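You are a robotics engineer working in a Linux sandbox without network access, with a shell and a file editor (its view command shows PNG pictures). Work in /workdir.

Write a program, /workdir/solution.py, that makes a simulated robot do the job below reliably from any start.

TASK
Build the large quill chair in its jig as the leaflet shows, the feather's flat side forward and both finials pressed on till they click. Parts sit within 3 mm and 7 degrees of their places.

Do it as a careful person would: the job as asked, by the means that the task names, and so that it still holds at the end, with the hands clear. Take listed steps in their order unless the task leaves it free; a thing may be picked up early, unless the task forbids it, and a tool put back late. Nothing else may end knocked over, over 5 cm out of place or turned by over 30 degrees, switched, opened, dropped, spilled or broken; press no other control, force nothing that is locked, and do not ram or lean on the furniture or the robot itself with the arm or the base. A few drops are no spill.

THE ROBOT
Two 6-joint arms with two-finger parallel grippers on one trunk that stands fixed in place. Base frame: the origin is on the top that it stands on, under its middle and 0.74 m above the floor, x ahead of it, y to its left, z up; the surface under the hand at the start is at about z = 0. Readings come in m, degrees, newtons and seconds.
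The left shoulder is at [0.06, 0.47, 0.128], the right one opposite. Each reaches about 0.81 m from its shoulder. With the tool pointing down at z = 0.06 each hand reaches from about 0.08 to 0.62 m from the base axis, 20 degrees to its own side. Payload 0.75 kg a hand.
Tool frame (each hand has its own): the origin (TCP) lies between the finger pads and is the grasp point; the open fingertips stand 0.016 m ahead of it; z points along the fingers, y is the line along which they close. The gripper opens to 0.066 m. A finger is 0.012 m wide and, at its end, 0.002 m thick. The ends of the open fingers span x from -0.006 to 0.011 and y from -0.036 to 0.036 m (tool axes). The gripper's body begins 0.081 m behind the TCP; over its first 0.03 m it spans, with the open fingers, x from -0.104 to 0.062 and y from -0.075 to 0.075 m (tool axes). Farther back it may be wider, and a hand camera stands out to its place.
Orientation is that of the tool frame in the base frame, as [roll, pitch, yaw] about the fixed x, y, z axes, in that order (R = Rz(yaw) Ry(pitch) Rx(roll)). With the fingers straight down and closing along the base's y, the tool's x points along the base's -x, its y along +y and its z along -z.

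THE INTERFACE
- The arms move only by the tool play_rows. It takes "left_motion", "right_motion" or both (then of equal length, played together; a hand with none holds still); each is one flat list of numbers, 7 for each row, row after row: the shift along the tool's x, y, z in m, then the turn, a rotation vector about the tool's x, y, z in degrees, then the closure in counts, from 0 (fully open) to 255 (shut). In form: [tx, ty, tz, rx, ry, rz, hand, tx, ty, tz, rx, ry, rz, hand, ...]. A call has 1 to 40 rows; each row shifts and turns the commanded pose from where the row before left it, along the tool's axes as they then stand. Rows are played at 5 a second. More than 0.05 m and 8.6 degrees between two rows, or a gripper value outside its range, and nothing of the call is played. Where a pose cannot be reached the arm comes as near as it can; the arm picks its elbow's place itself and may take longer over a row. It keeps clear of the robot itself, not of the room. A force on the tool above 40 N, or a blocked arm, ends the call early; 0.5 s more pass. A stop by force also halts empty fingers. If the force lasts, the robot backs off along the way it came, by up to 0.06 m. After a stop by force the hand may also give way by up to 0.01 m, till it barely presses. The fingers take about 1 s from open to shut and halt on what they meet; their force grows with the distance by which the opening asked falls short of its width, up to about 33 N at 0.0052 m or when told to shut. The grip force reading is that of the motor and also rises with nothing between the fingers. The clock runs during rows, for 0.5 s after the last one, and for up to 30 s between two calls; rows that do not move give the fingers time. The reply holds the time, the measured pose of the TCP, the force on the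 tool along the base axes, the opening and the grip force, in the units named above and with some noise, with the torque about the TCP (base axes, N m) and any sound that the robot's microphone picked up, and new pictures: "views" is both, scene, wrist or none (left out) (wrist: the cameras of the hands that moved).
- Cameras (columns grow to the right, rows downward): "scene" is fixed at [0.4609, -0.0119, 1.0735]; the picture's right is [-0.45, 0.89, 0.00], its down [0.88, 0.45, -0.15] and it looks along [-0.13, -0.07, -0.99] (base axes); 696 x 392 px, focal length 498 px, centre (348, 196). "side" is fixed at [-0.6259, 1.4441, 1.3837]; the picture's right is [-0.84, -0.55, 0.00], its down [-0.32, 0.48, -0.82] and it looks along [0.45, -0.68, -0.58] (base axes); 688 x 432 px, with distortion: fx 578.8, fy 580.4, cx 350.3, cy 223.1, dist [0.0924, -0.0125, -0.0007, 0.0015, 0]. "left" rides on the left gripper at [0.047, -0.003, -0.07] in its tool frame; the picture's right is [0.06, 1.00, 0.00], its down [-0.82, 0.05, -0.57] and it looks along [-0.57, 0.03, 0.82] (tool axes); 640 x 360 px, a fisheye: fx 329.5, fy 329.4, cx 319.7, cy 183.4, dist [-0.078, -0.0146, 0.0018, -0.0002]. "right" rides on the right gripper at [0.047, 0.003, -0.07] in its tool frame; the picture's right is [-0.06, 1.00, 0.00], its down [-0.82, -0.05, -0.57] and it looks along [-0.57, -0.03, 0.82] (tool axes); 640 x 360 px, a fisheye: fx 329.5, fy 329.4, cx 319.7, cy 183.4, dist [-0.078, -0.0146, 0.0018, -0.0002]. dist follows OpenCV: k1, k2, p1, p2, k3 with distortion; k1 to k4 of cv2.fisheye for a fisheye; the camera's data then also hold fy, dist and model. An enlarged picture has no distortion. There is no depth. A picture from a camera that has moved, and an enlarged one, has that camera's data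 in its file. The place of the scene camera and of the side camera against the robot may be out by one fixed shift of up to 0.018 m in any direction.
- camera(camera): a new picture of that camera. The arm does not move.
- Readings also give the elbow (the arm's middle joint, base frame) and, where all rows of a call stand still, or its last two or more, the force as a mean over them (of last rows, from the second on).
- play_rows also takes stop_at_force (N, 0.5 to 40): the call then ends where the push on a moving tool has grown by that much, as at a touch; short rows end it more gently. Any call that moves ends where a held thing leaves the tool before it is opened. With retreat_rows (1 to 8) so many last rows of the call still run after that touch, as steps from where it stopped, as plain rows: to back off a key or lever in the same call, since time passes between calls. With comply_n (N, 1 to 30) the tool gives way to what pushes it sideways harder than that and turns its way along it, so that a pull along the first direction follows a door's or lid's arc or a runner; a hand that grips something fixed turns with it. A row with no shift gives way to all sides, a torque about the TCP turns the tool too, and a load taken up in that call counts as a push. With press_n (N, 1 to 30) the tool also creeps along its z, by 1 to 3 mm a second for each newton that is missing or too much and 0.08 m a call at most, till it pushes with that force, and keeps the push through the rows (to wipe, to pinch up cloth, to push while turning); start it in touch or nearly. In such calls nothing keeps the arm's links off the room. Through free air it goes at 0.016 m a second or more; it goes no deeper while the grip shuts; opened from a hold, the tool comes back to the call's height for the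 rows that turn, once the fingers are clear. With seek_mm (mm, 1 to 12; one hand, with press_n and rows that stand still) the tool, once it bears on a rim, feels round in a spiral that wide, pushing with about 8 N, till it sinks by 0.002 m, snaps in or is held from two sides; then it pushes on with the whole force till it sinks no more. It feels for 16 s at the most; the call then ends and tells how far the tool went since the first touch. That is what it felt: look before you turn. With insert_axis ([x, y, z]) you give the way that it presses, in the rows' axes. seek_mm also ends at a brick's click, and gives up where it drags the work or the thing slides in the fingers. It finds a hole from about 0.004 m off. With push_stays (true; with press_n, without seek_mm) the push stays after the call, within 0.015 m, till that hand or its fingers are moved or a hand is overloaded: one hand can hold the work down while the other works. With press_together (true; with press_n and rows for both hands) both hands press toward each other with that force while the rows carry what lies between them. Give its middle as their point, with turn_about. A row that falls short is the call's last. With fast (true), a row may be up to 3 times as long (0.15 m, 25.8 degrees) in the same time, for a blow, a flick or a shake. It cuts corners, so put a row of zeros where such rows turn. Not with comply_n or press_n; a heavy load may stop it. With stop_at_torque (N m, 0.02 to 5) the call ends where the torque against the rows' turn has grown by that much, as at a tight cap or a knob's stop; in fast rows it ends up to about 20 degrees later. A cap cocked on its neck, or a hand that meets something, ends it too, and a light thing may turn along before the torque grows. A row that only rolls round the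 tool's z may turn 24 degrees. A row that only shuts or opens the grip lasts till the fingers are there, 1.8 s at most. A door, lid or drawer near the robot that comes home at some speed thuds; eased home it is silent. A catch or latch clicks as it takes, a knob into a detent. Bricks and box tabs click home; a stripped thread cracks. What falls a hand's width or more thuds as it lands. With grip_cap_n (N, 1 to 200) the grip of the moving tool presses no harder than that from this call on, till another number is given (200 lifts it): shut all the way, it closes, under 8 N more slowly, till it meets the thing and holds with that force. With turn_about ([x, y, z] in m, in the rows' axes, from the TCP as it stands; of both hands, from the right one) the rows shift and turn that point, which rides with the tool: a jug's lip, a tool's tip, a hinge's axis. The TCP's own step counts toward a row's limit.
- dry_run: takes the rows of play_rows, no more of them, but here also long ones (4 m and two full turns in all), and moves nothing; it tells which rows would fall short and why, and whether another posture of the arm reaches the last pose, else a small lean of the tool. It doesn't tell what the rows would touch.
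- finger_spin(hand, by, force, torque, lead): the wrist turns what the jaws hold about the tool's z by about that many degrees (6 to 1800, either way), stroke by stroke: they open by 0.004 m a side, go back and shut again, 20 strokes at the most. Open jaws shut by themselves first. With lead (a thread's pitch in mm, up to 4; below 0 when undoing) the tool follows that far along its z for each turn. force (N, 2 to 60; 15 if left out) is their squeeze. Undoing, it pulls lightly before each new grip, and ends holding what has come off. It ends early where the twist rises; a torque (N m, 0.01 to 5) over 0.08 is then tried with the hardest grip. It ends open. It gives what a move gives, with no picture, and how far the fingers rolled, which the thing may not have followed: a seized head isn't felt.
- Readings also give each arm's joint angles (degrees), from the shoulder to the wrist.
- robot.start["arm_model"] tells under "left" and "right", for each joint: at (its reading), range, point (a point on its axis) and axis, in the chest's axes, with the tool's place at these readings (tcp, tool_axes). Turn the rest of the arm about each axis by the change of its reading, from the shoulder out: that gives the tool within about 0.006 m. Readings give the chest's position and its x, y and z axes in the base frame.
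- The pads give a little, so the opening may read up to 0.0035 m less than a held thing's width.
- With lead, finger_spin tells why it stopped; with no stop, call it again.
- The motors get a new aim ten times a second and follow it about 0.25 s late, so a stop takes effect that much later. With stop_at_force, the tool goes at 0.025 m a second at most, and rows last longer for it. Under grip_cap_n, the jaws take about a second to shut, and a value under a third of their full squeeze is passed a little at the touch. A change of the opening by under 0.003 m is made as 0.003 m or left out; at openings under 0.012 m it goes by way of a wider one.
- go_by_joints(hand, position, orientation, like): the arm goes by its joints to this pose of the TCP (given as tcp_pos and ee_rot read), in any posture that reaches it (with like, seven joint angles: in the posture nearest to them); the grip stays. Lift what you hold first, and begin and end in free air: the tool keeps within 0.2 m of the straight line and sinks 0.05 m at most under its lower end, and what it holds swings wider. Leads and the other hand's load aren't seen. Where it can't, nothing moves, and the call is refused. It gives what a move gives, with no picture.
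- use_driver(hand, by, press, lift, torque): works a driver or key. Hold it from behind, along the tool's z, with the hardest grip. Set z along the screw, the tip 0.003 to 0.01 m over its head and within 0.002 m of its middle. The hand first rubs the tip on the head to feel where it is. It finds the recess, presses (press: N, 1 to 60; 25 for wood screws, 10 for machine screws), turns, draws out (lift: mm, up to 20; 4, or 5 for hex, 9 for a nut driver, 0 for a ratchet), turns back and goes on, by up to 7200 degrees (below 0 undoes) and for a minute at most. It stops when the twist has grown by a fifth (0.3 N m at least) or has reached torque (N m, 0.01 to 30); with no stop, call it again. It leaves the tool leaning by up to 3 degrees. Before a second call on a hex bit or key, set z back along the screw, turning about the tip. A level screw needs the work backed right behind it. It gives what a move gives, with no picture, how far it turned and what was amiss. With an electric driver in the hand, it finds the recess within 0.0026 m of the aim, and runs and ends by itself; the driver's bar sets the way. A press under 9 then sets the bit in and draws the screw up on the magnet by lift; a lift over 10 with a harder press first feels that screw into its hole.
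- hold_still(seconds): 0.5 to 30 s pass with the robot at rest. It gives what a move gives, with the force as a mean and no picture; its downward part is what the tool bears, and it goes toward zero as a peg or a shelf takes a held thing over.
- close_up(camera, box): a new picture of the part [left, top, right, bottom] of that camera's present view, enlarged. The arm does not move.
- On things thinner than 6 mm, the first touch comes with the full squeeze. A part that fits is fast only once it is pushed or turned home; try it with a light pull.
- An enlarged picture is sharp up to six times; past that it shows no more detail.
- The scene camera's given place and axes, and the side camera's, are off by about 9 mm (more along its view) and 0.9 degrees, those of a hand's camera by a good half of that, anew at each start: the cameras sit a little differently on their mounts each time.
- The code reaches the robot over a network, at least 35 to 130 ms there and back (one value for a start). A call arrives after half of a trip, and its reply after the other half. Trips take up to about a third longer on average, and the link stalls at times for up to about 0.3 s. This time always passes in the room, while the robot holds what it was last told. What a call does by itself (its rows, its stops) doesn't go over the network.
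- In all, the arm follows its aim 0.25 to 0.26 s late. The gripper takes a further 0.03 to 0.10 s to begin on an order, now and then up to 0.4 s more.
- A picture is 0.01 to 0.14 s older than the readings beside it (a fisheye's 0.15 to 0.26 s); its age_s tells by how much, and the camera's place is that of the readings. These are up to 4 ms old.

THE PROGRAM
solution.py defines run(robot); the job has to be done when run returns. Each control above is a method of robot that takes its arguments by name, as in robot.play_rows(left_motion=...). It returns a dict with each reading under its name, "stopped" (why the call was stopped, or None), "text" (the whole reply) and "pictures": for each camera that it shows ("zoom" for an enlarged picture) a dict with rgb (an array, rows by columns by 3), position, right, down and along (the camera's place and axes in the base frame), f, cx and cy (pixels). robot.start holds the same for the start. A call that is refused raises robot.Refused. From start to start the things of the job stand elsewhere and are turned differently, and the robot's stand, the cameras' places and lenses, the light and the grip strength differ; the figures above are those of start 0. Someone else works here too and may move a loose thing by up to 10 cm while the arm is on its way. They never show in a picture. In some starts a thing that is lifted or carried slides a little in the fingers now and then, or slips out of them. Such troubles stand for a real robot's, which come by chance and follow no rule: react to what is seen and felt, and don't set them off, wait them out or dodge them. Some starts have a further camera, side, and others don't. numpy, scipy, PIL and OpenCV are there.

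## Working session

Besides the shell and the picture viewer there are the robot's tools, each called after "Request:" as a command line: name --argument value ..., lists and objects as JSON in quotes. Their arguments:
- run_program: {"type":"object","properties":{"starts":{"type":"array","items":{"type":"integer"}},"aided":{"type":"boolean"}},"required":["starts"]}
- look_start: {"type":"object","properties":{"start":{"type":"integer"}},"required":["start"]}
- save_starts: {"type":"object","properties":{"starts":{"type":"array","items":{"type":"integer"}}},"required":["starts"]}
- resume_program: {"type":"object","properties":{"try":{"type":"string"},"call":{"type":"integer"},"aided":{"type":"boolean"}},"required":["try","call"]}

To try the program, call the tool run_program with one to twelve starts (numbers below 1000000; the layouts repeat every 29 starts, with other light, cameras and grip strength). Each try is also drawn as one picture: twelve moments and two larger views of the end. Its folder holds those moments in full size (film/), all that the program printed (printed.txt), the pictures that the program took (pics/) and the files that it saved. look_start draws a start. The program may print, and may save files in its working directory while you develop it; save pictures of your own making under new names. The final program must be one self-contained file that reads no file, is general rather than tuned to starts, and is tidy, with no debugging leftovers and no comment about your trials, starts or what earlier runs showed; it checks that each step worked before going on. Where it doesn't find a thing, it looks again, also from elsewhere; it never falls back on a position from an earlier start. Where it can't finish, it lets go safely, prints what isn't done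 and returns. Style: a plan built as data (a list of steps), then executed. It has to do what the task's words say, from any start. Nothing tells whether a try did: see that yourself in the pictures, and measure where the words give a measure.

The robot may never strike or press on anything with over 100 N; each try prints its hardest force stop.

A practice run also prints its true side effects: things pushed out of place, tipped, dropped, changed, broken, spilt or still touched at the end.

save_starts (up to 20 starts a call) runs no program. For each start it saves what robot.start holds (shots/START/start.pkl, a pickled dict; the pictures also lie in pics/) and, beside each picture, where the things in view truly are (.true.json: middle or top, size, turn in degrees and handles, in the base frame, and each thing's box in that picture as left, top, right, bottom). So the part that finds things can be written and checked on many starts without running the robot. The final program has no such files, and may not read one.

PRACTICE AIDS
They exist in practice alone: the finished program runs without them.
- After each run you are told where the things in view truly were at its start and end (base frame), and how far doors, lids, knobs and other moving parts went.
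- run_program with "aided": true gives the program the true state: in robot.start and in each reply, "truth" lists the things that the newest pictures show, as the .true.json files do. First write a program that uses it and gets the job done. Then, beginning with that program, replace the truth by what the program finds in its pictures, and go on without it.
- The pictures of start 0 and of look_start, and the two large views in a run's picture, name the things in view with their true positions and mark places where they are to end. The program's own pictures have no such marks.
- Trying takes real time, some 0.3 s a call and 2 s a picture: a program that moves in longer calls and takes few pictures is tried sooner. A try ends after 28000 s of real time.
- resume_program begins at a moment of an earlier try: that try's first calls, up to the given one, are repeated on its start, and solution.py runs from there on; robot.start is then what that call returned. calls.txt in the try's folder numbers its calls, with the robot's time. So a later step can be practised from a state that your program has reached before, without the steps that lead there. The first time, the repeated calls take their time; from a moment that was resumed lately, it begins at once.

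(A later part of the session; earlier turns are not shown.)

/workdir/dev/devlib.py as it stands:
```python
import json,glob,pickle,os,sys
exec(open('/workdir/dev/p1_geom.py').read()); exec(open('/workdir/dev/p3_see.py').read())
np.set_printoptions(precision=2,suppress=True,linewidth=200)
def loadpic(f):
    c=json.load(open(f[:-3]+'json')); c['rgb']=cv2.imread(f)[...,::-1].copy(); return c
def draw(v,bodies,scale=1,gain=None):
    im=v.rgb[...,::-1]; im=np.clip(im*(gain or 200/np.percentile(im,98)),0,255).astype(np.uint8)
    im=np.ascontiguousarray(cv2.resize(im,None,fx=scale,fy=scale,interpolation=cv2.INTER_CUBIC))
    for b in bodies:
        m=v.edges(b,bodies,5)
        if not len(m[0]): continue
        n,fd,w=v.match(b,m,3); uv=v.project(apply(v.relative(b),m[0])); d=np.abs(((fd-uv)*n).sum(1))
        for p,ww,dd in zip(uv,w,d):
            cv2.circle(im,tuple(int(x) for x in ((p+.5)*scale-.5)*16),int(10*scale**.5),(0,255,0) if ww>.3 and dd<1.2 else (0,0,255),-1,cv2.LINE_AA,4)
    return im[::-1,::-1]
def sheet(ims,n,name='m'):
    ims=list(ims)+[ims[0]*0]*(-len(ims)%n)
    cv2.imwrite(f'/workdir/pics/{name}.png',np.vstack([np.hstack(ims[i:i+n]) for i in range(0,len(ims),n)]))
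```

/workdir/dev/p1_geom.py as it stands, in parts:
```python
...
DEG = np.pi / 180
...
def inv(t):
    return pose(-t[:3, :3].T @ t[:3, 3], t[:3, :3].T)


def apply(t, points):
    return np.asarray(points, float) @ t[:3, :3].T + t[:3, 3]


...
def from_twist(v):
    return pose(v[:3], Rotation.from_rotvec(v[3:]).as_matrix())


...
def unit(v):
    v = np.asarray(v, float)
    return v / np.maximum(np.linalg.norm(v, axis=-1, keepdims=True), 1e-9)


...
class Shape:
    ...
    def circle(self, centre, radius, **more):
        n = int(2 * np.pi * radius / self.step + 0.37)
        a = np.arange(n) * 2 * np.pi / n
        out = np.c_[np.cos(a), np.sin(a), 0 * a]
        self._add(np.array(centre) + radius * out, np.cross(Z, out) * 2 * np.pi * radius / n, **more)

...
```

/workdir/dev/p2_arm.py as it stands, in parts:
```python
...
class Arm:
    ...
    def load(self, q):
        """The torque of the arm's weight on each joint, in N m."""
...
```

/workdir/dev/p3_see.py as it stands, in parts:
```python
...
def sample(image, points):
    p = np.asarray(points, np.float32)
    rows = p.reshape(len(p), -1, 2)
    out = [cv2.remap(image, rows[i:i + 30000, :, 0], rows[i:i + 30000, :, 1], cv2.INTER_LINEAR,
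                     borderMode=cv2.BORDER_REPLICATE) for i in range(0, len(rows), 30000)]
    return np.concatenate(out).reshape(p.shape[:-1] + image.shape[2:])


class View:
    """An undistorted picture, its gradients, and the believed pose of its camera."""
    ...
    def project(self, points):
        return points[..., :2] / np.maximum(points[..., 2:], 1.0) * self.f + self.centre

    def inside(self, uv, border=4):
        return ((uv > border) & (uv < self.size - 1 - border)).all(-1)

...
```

View /workdir/pics/m.png

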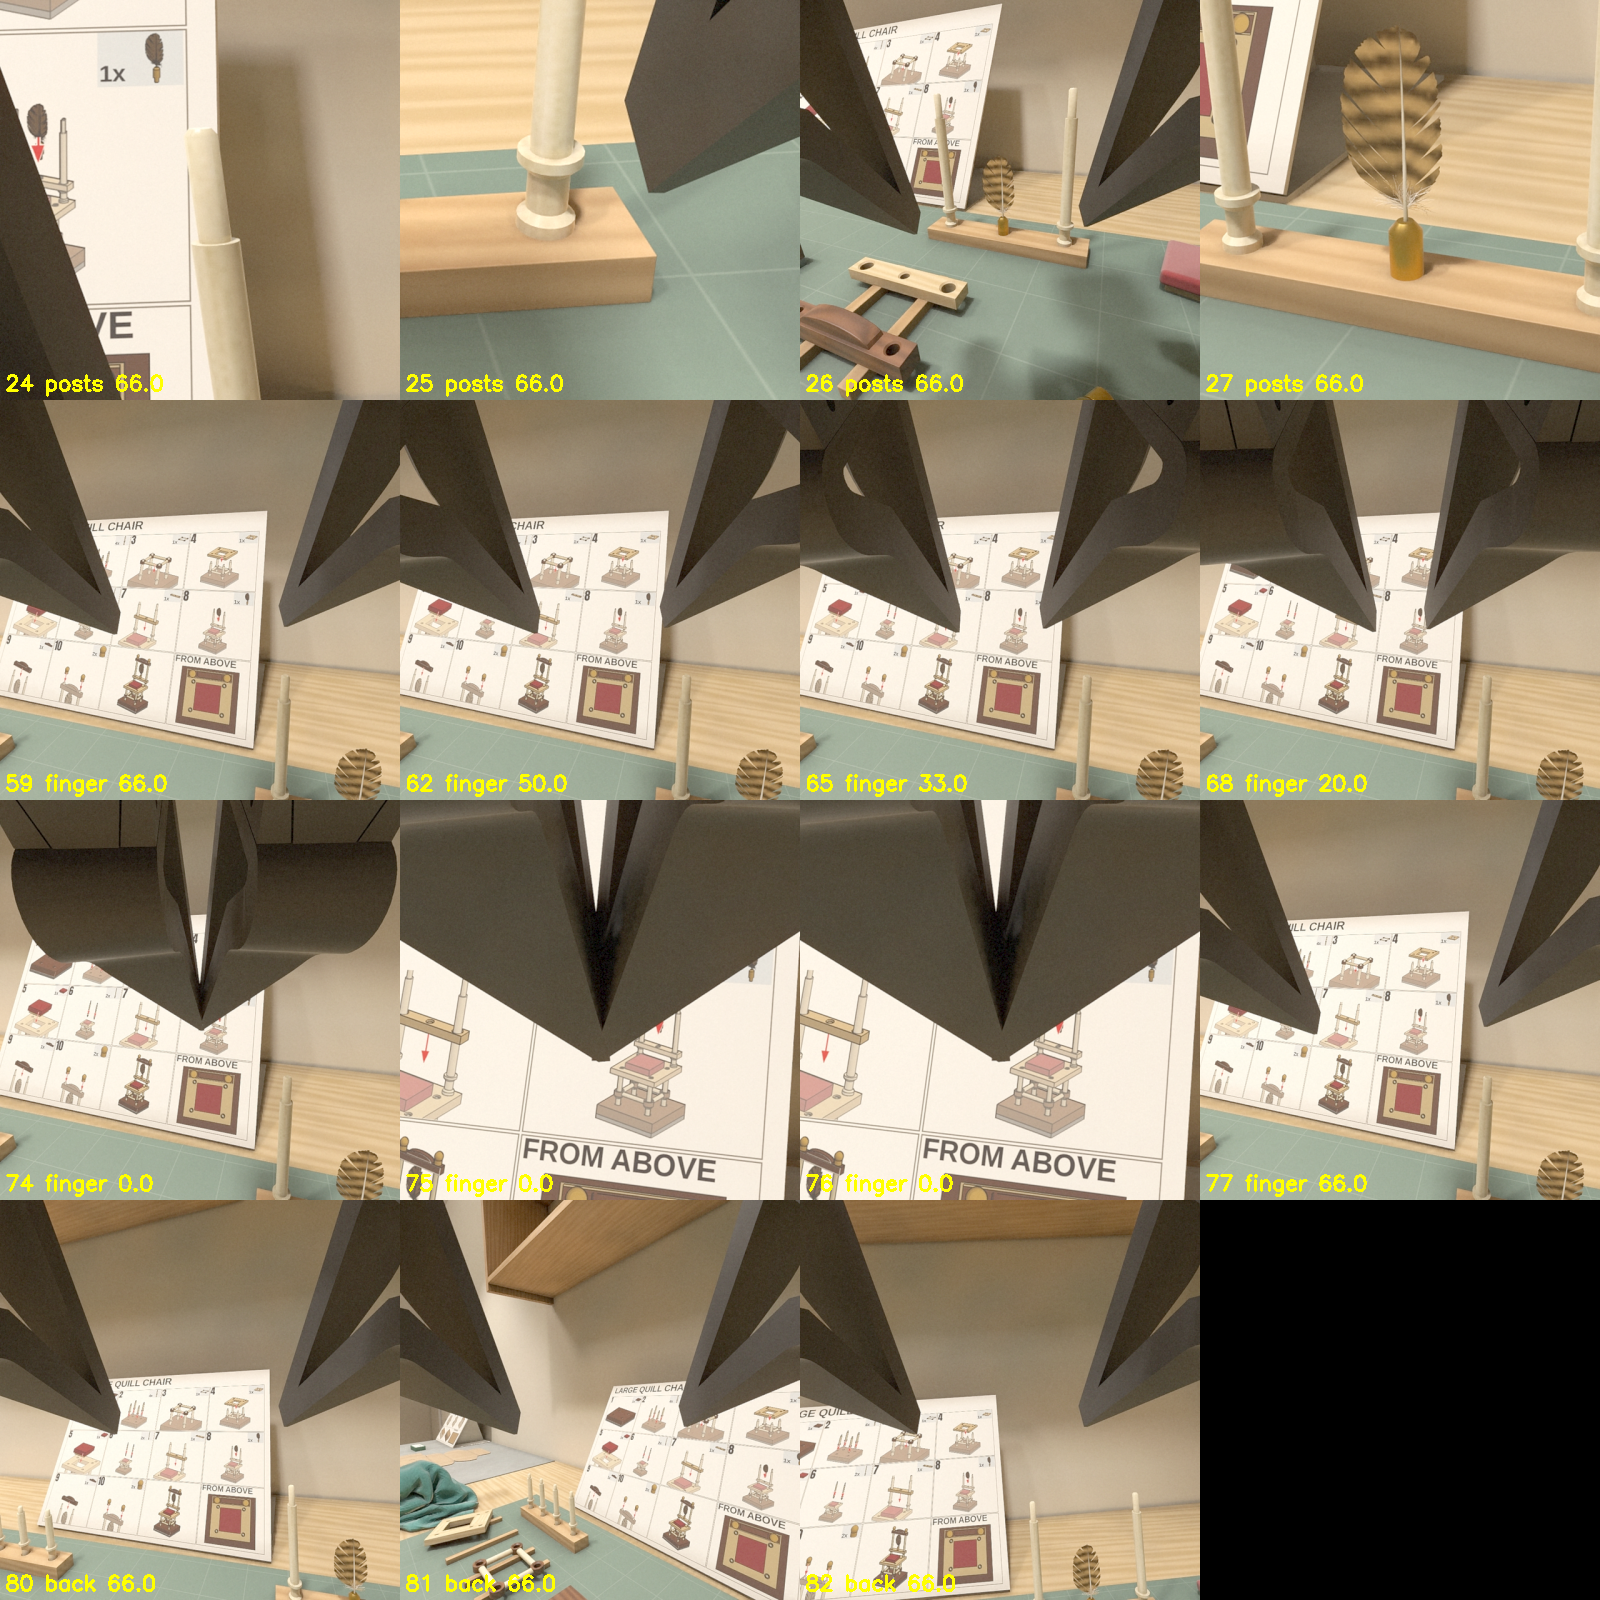

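```bash
cd /workdir/dev; python -c "
from devlib import *
fs=sorted(glob.glob('../runs/011_start29/pics/*zoom.png')); L=pickle.load(open('../runs/011_start29/log.pkl','rb'))
print([(i,l[1][:5],l[2]) for i,l in enumerate(L) if l[2]==360])
ims=[]
for i in (25,28,29,97,98,109,85,1,54):
    f=fs[i]; l=L[i]
    im=cv2.imread(f)[::-1,::-1]; im=cv2.resize(im[80:560,80:560],(520,520),interpolation=cv2.INTER_CUBIC); im=np.clip(255*(im/np.percentile(im,99))**.8,0,255).astype('uint8'); cv2.putText(im,f'{i} {l[1]}',(5,510),0,.7,(0,255,255),2); ims.append(im)
sheet(ims,3)
"
```

```text
[(0, 'jig', 360), (3, 'jig', 360), (6, 'jig', 360), (9, 'jig', 360), (12, 'jig', 360), (15, 'rail', 360), (17, 'rail', 360), (19, 'rail', 360), (21, 'posts', 360), (26, 'posts', 360), (31, 'posts', 360), (36, 'posts', 360), (41, 'arche', 360), (43, 'arche', 360), (45, 'arche', 360), (47, 'drop-', 360), (49, 'drop-', 360), (51, 'drop-', 360), (53, 'brass', 360), (55, 'brass', 360), (57, 'brass', 360), (59, 'finge', 360), (62, 'finge', 360), (65, 'finge', 360), (68, 'finge', 360), (71, 'finge', 360), (74, 'finge', 360), (77, 'finge', 360), (80, 'back', 360), (81, 'back', 360), (82, 'back', 360), (83, 'str', 360), (86, 'str', 360), (89, 'str', 360), (92, 'str', 360), (95, 'legs', 360), (99, 'legs', 360), (103, 'legs', 360), (107, 'legs', 360), (111, 'seat', 360), (114, 'seat', 360), (117, 'seat', 360), (120, 'seat', 360)]
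```

View /workdir/pics/m.png

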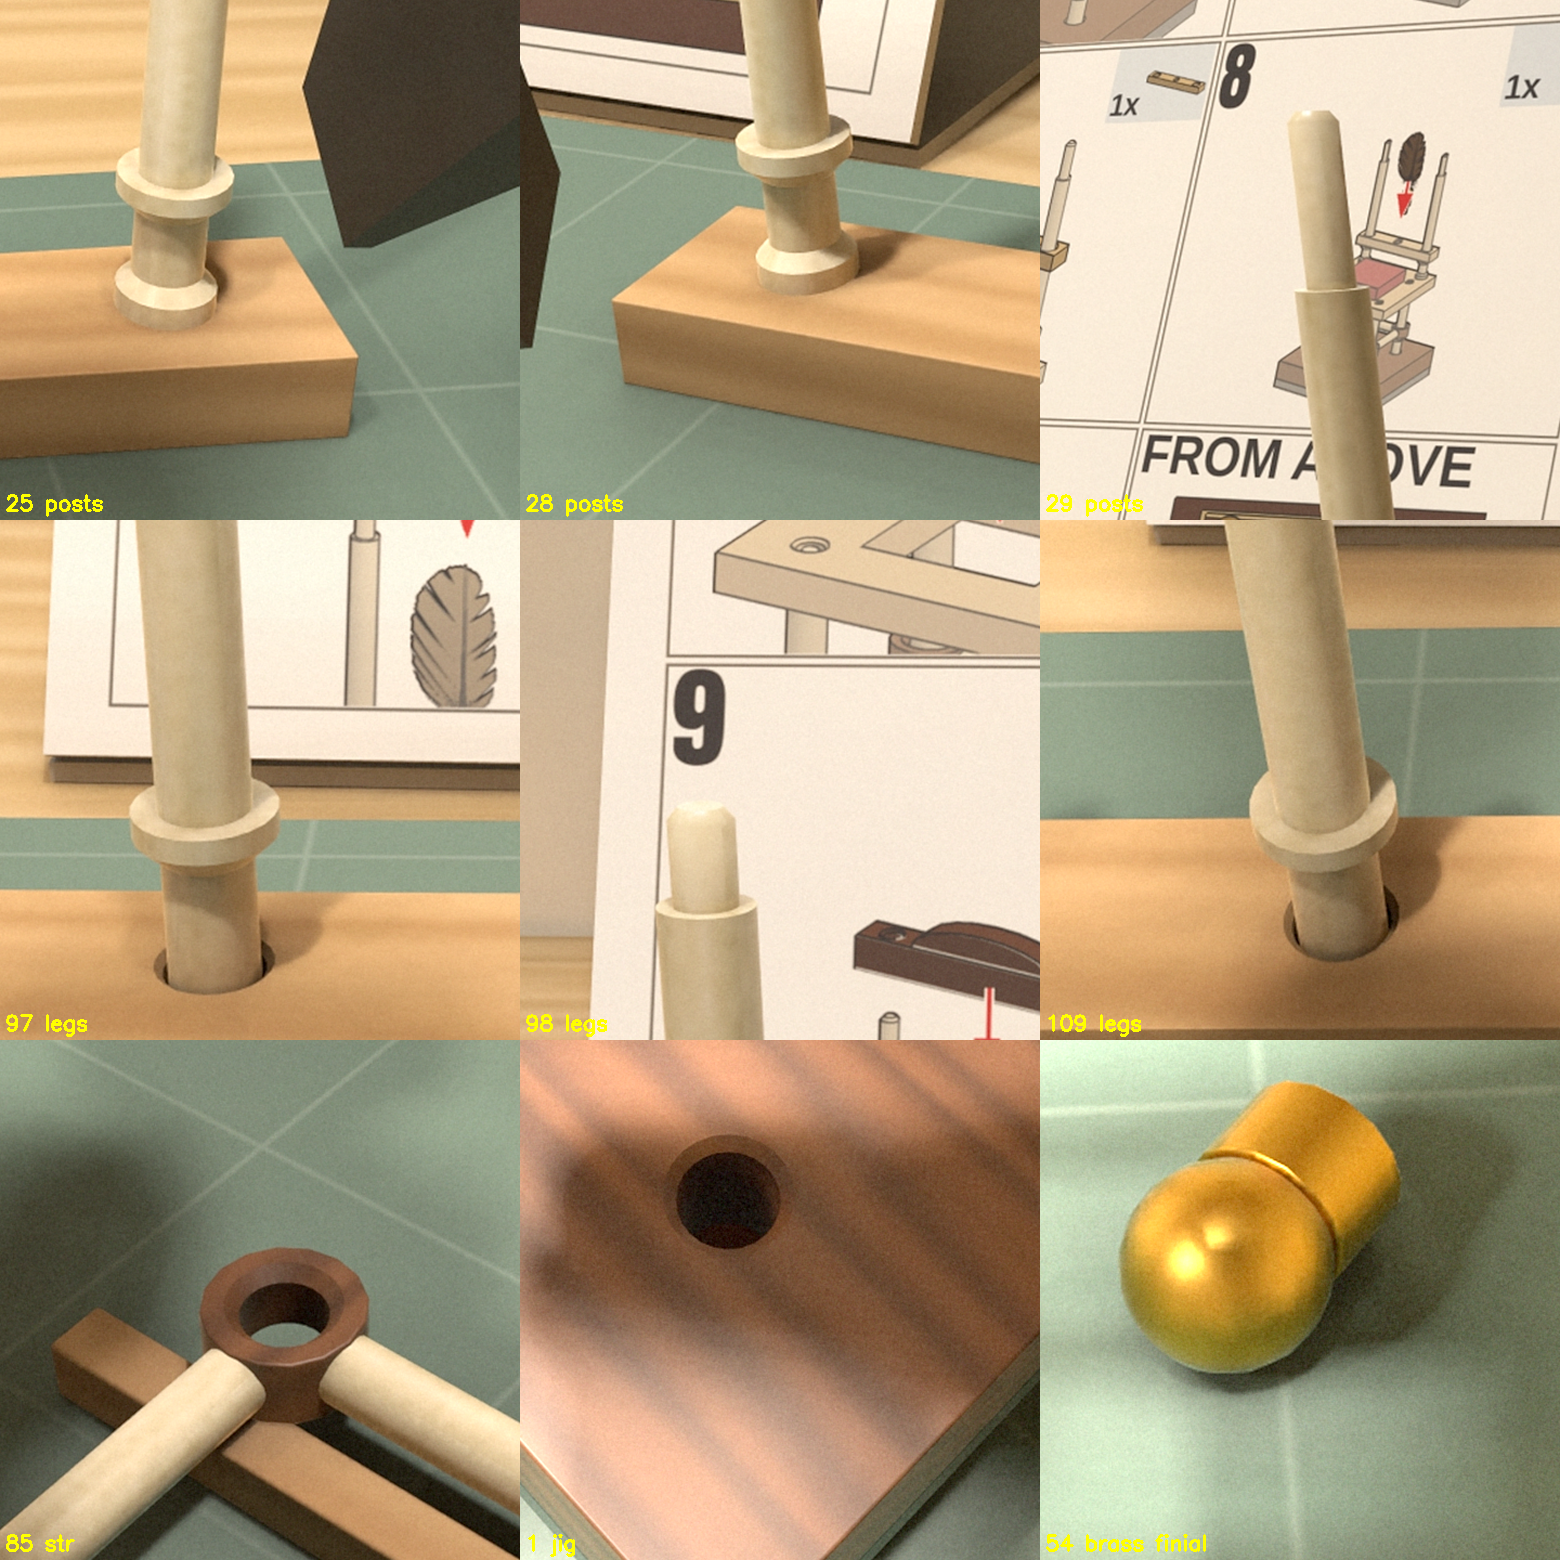

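```bash
cd /workdir/dev; cat > fing1.py <<'EOF'
from devlib import *
from scipy.optimize import least_squares
M=from_twist(np.array([47.2,2.7,-70.4,-0.470,-0.498,1.574]))
data=[]
for k,st in enumerate((29,32)):
    fs=sorted(glob.glob(f'../runs/011_start{st}/pics/*zoom.png')); L=pickle.load(open(f'../runs/011_start{st}/log.pkl','rb'))
    for f,l in zip(fs,L):
        if l[1]=='finger': data.append((k,l[3],View(loadpic(f))))
def verts(x):
    # tip back-inner, tip front-inner, tip front-outer, base back-inner, base front-outer
    return np.array([[-x[0],x[1],16],[x[0],x[1],16],[x[0]+x[7],x[2],16+x[8]],[x[3],x[4],-30],[x[5],x[6],-20]])
def segs(x,w,s):
    V=(verts(x)+[0,w/2,0])*[1,s,1]
    return [(V[0],V[3],14),(V[2],V[4],14),(V[0],V[1],4),(V[1],V[2],2)]
x=np.r_[5.5,0,2,-9,2,10,17,0,0, 0,0,-6,0,0,0, 0,0,-3,0,0,0.]
def proj(x,k,w,v):
    E=inv(M@from_twist(x[9+6*k:15+6*k])); out=[]
    for s in(1,-1):
        for i,(a,b,n) in enumerate(segs(x,w,s)):
            if w<15 and i in(0,2): continue
            u=v.project(apply(E,a+(np.arange(n)[:,None]+.7)/(n+.4)*(b-a))); d=unit(u[-1]-u[0]); out.append(np.c_[u,np.tile([d[1],-d[0]],(n,1))])
    return np.vstack(out)
for reach in (30,20,14,8,5,3,3):
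    obs=[]
    for k,w,v in data:
        if reach>8 and v.f>500: obs.append(None); continue
        u=proj(x,k,w,v); R=reach*(2 if v.f>500 else 1); st=np.arange(-R,R+1,.25)
        pts=u[:,None,:2]+st[:,None]*u[:,None,2:]; g=sample(np.log(v.grey+10),pts); d=np.abs(g[:,4:]-g[:,:-4]); g2=sample(v.grey,pts); d=np.abs(g2[:,4:]-g2[:,:-4])*(np.minimum(g2[:,4:],g2[:,:-4])<np.percentile(v.grey,97)*.45); b=d.argmax(1)
        obs.append((pts[np.arange(len(u)),b+2],v.inside(u[:,:2],8)&(d.max(1)>4)))
    def res(x):
        r=[]
        for (k,w,v),o in zip(data,obs):
            if o is None: continue
            u=proj(x,k,w,v); r.append(((o[0]-u[:,:2])*u[:,2:]).sum(1)[o[1]])
        return np.r_[np.concatenate(r),(x[12]+x[18])*3000,x[7]*3,x[8]*3]
    s=least_squares(res,x,loss='cauchy',f_scale=reach/4,x_scale=np.r_[[1]*12,[.01]*3,[1]*3,[.01]*3]); x=s.x
    print(reach,np.median(np.abs(s.fun)),x[:9],x[9:12],x[12:15]/DEG,x[15:18],x[18:21]/DEG)
ims=[]
for k,w,v in [data[i] for i in(0,1,9,15,21,37)]:
    im=v.rgb[...,::-1].astype('uint8').copy()
    for p in proj(x,k,w,v): cv2.circle(im,(int(p[0]*16),int(p[1]*16)),24,(0,255,0),-1,cv2.LINE_AA,4)
    ims.append(cv2.resize(im[::-1,::-1],(480,480),interpolation=cv2.INTER_AREA))
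sheet(ims,3); print([d[1] for d in data[:21:3]])
pickle.dump(x,open('fing1.pkl','wb'))
EOF
python fing1.py
```

```text
30 2.577391759395062 [ -4.43   0.09   1.36 -13.78   4.18  19.17  15.9    9.33   3.81] [ -0.83 -12.16 -14.81] [-5.38  0.45 -0.3 ] [ 2.55  0.94 -0.5 ] [ 5.38 -0.75  0.55]
20 1.698346613375456 [  0.24   0.46   1.43 -23.33   6.29  19.93  13.39   0.65   8.45] [ -1.08 -13.03 -11.49] [-6.3   0.66 -0.21] [2.18 0.08 7.43] [ 6.3  -0.44  0.09]
14 1.3411765045562938 [  0.01   0.46   0.92 -22.79   6.57  20.47  13.34   3.87   6.36] [ -0.97 -12.15 -11.59] [-5.18  0.57 -0.3 ] [ 1.7  -2.32  7.21] [ 5.18 -0.21 -0.15]
8 1.3598439592258007 [  0.56  -0.04   0.18 -24.94   6.77  18.52  15.83   6.12   1.74] [ -0.38 -11.94  -9.74] [-5.14  0.28 -0.33] [ 1.26 -2.56  9.56] [ 5.14  0.02 -0.4 ]
5 0.6207373742128781 [  0.97  -0.1    0.03 -18.93   5.13  17.24  16.16   8.4    0.5 ] [  0.15  -5.79 -10.43] [-0.86 -0.04 -0.51] [-1.66 -8.4   9.26] [ 0.86  1.67 -0.83]
3 0.36561816703413674 [  5.35  -0.06  -0.06 -21.78   4.57  11.86  17.86  -0.01   0.  ] [-0.12 -1.23 -8.12] [-0.31  0.24 -0.54] [-2.48 -5.28 11.32] [ 0.31  2.24 -1.15]
3 0.33914569820320944 [  5.22  -0.08   0.73 -21.8    4.61  11.99  17.9   -0.02  -0.13] [-0.28 -1.35 -8.11] [-0.3   0.32 -0.56] [-4.07 -5.12 11.14] [ 0.3   3.04 -1.79]
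[66.0, 50.0, 33.0, 20.0, 10.0, 0.0, 66.0]
```

View /workdir/pics/m.png

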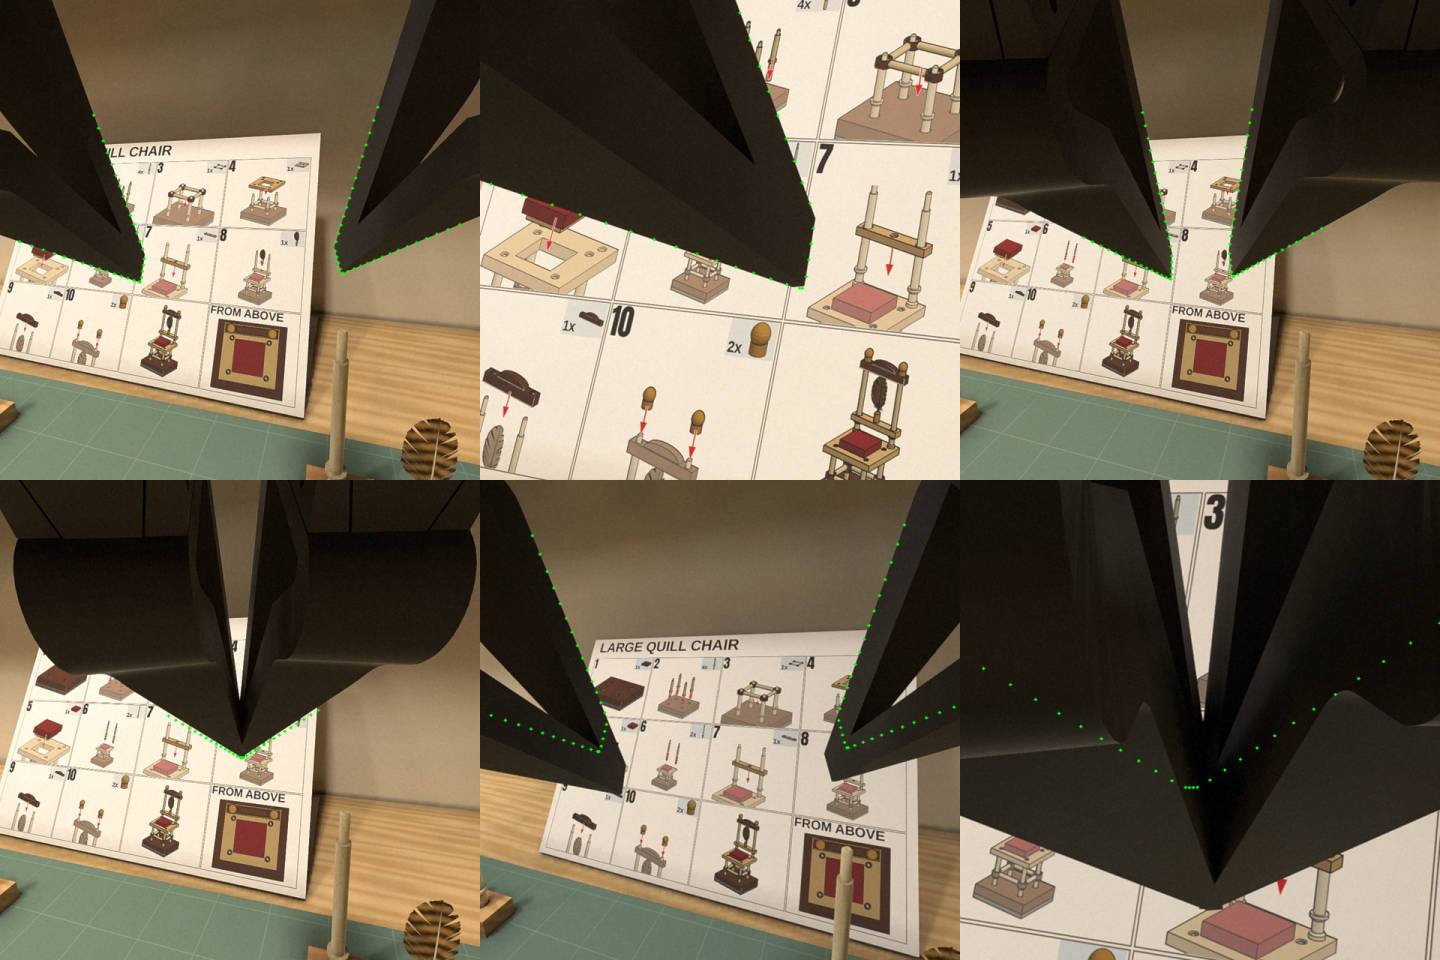

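```bash
cd /workdir/dev; sed -i 's/^x=np.r_\[5.5.*/x=np.r_[5.3,0,1.5,-21.8,4.6,12,17.9,0,0, 0,-1.3,-8,0,0,0, 0,2,5,0,0,0.]/; s/for reach in (30,20,14,8,5,3,3):/for reach in (30,20,14,8,5,3,3,2,2):/; s/x\[7\]\*3,x\[8\]\*3\]/x[7]*3,x[8]*3,(x[:9]-np.r_[5.3,0,1.5,-21.8,4.6,12,17.9,0,0])*(reach>6)*30]/' fing1.py; sed -i "s/s=least_squares(res,x,loss='cauchy'/s=least_squares(res,x,loss='soft_l1' if reach>6 else 'cauchy'/" fing1.py; python fing1.py
```

```text
30 0.5194907384984786 [  5.27  -0.08   1.47 -21.83   4.55  12.23  17.9   -0.12  -0.07] [ 0.76 -1.71 -8.14] [-0.31 -0.35 -0.56] [ 1.84  8.01 -1.91] [0.32 0.13 0.13]
20 0.3152862630578322 [  5.19  -0.12   1.43 -21.81   4.57  12.1   17.88  -0.09  -0.05] [ 0.06 -1.68 -7.67] [-0.28  0.1  -0.52] [ 2.19  8.31 -2.5 ] [ 0.28 -0.08  0.11]
14 0.27754722583399627 [  5.18  -0.11   1.43 -21.8    4.59  12.09  17.88  -0.1   -0.04] [ 0.11 -1.69 -7.6 ] [-0.28  0.09 -0.54] [ 2.15  8.34 -2.55] [ 0.29 -0.06  0.1 ]
8 0.46393619916951745 [  5.08  -0.17   1.24 -21.79   4.59  12.73  16.02  -0.01  -0.05] [-0.13 -1.12 -7.75] [-0.07  0.23 -0.54] [ 2.07  8.16 -2.78] [0.08 0.   0.14]
5 0.36193117781241135 [  5.04  -0.11   1.37 -21.45   4.49  12.32  17.35   0.04  -0.12] [-0.33 -1.35 -8.08] [-0.22  0.34 -0.55] [ 2.03  8.5  -3.12] [0.22 0.03 0.11]
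3 0.3428911607236126 [  5.05  -0.1    1.48 -21.4    4.48  12.24  17.57  -0.12   0.21] [-0.39 -1.38 -8.09] [-0.23  0.37 -0.55] [ 2.01  8.53 -3.14] [0.23 0.04 0.11]
3 0.28931238691430294 [  5.04  -0.1    1.49 -21.4    4.47  12.2   17.67  -0.1    0.19] [-0.37 -1.42 -8.1 ] [-0.25  0.35 -0.55] [ 1.98  8.57 -3.14] [0.25 0.06 0.12]
2 0.27707678818388215 [  5.05  -0.1    1.63 -21.42   4.48  12.16  17.72  -0.22   0.35] [-0.31 -1.42 -8.09] [-0.25  0.32 -0.55] [ 1.98  8.58 -3.14] [0.25 0.06 0.11]
2 0.26214248365514464 [  5.03  -0.1    1.58 -21.39   4.48  12.19  17.71  -0.16   0.35] [-0.33 -1.44 -8.12] [-0.25  0.34 -0.55] [ 1.97  8.57 -3.16] [0.25 0.07 0.11]
[66.0, 50.0, 33.0, 20.0, 10.0, 0.0, 66.0]
```

```bash
cd /workdir/dev; cat > fing2.py <<'EOF'
from devlib import *
M=from_twist(np.array([47.2,2.7,-70.4,-0.470,-0.498,1.574])); x=pickle.load(open('fing1.pkl','rb'))
def section(d): return [(a,b,16-d) for a in(-5.1-.363*d,5.1+.195*d) for b in(.1*d,1.5+.457*d)]
PIECES=[np.array(section(0)+section(64)),np.array([(a,b,c) for a in(-30,20) for b in(7,34) for c in(-44,-62)])]
def mask(v,eye,w,grow=0):
    m=np.zeros(v.rgb.shape[:2],np.uint8)
    for s in(1,-1):
        for V in PIECES:
            u=v.project(apply(inv(eye),(V+[0,w/2,0])*[1,s,1])); cv2.fillConvexPoly(m,cv2.convexHull(np.clip(u,-2e4,2e4).astype(np.int32)),1)
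    return cv2.dilate(m,np.ones((2*grow+1,)*2)) if grow else m
if __name__=='__main__':
  ims=[]
  for k,st in enumerate((29,32)):
    fs=sorted(glob.glob(f'../runs/011_start{st}/pics/*zoom.png')); L=pickle.load(open(f'../runs/011_start{st}/log.pkl','rb'))
    for i in(59,65,71):
        v=View(loadpic(fs[i])); m=mask(v,M@from_twist(x[9+6*k:15+6*k]),L[i][3]); im=(255*(v.rgb[...,::-1]/255)**.6).astype('uint8'); im[cv2.morphologyEx(m,cv2.MORPH_GRADIENT,np.ones((2,2)))>0]=(0,255,0); ims.append(cv2.resize(im[::-1,::-1],(440,440),interpolation=cv2.INTER_AREA))
  sheet(ims,3)
EOF
python fing2.py
```

```text
(no output)
```

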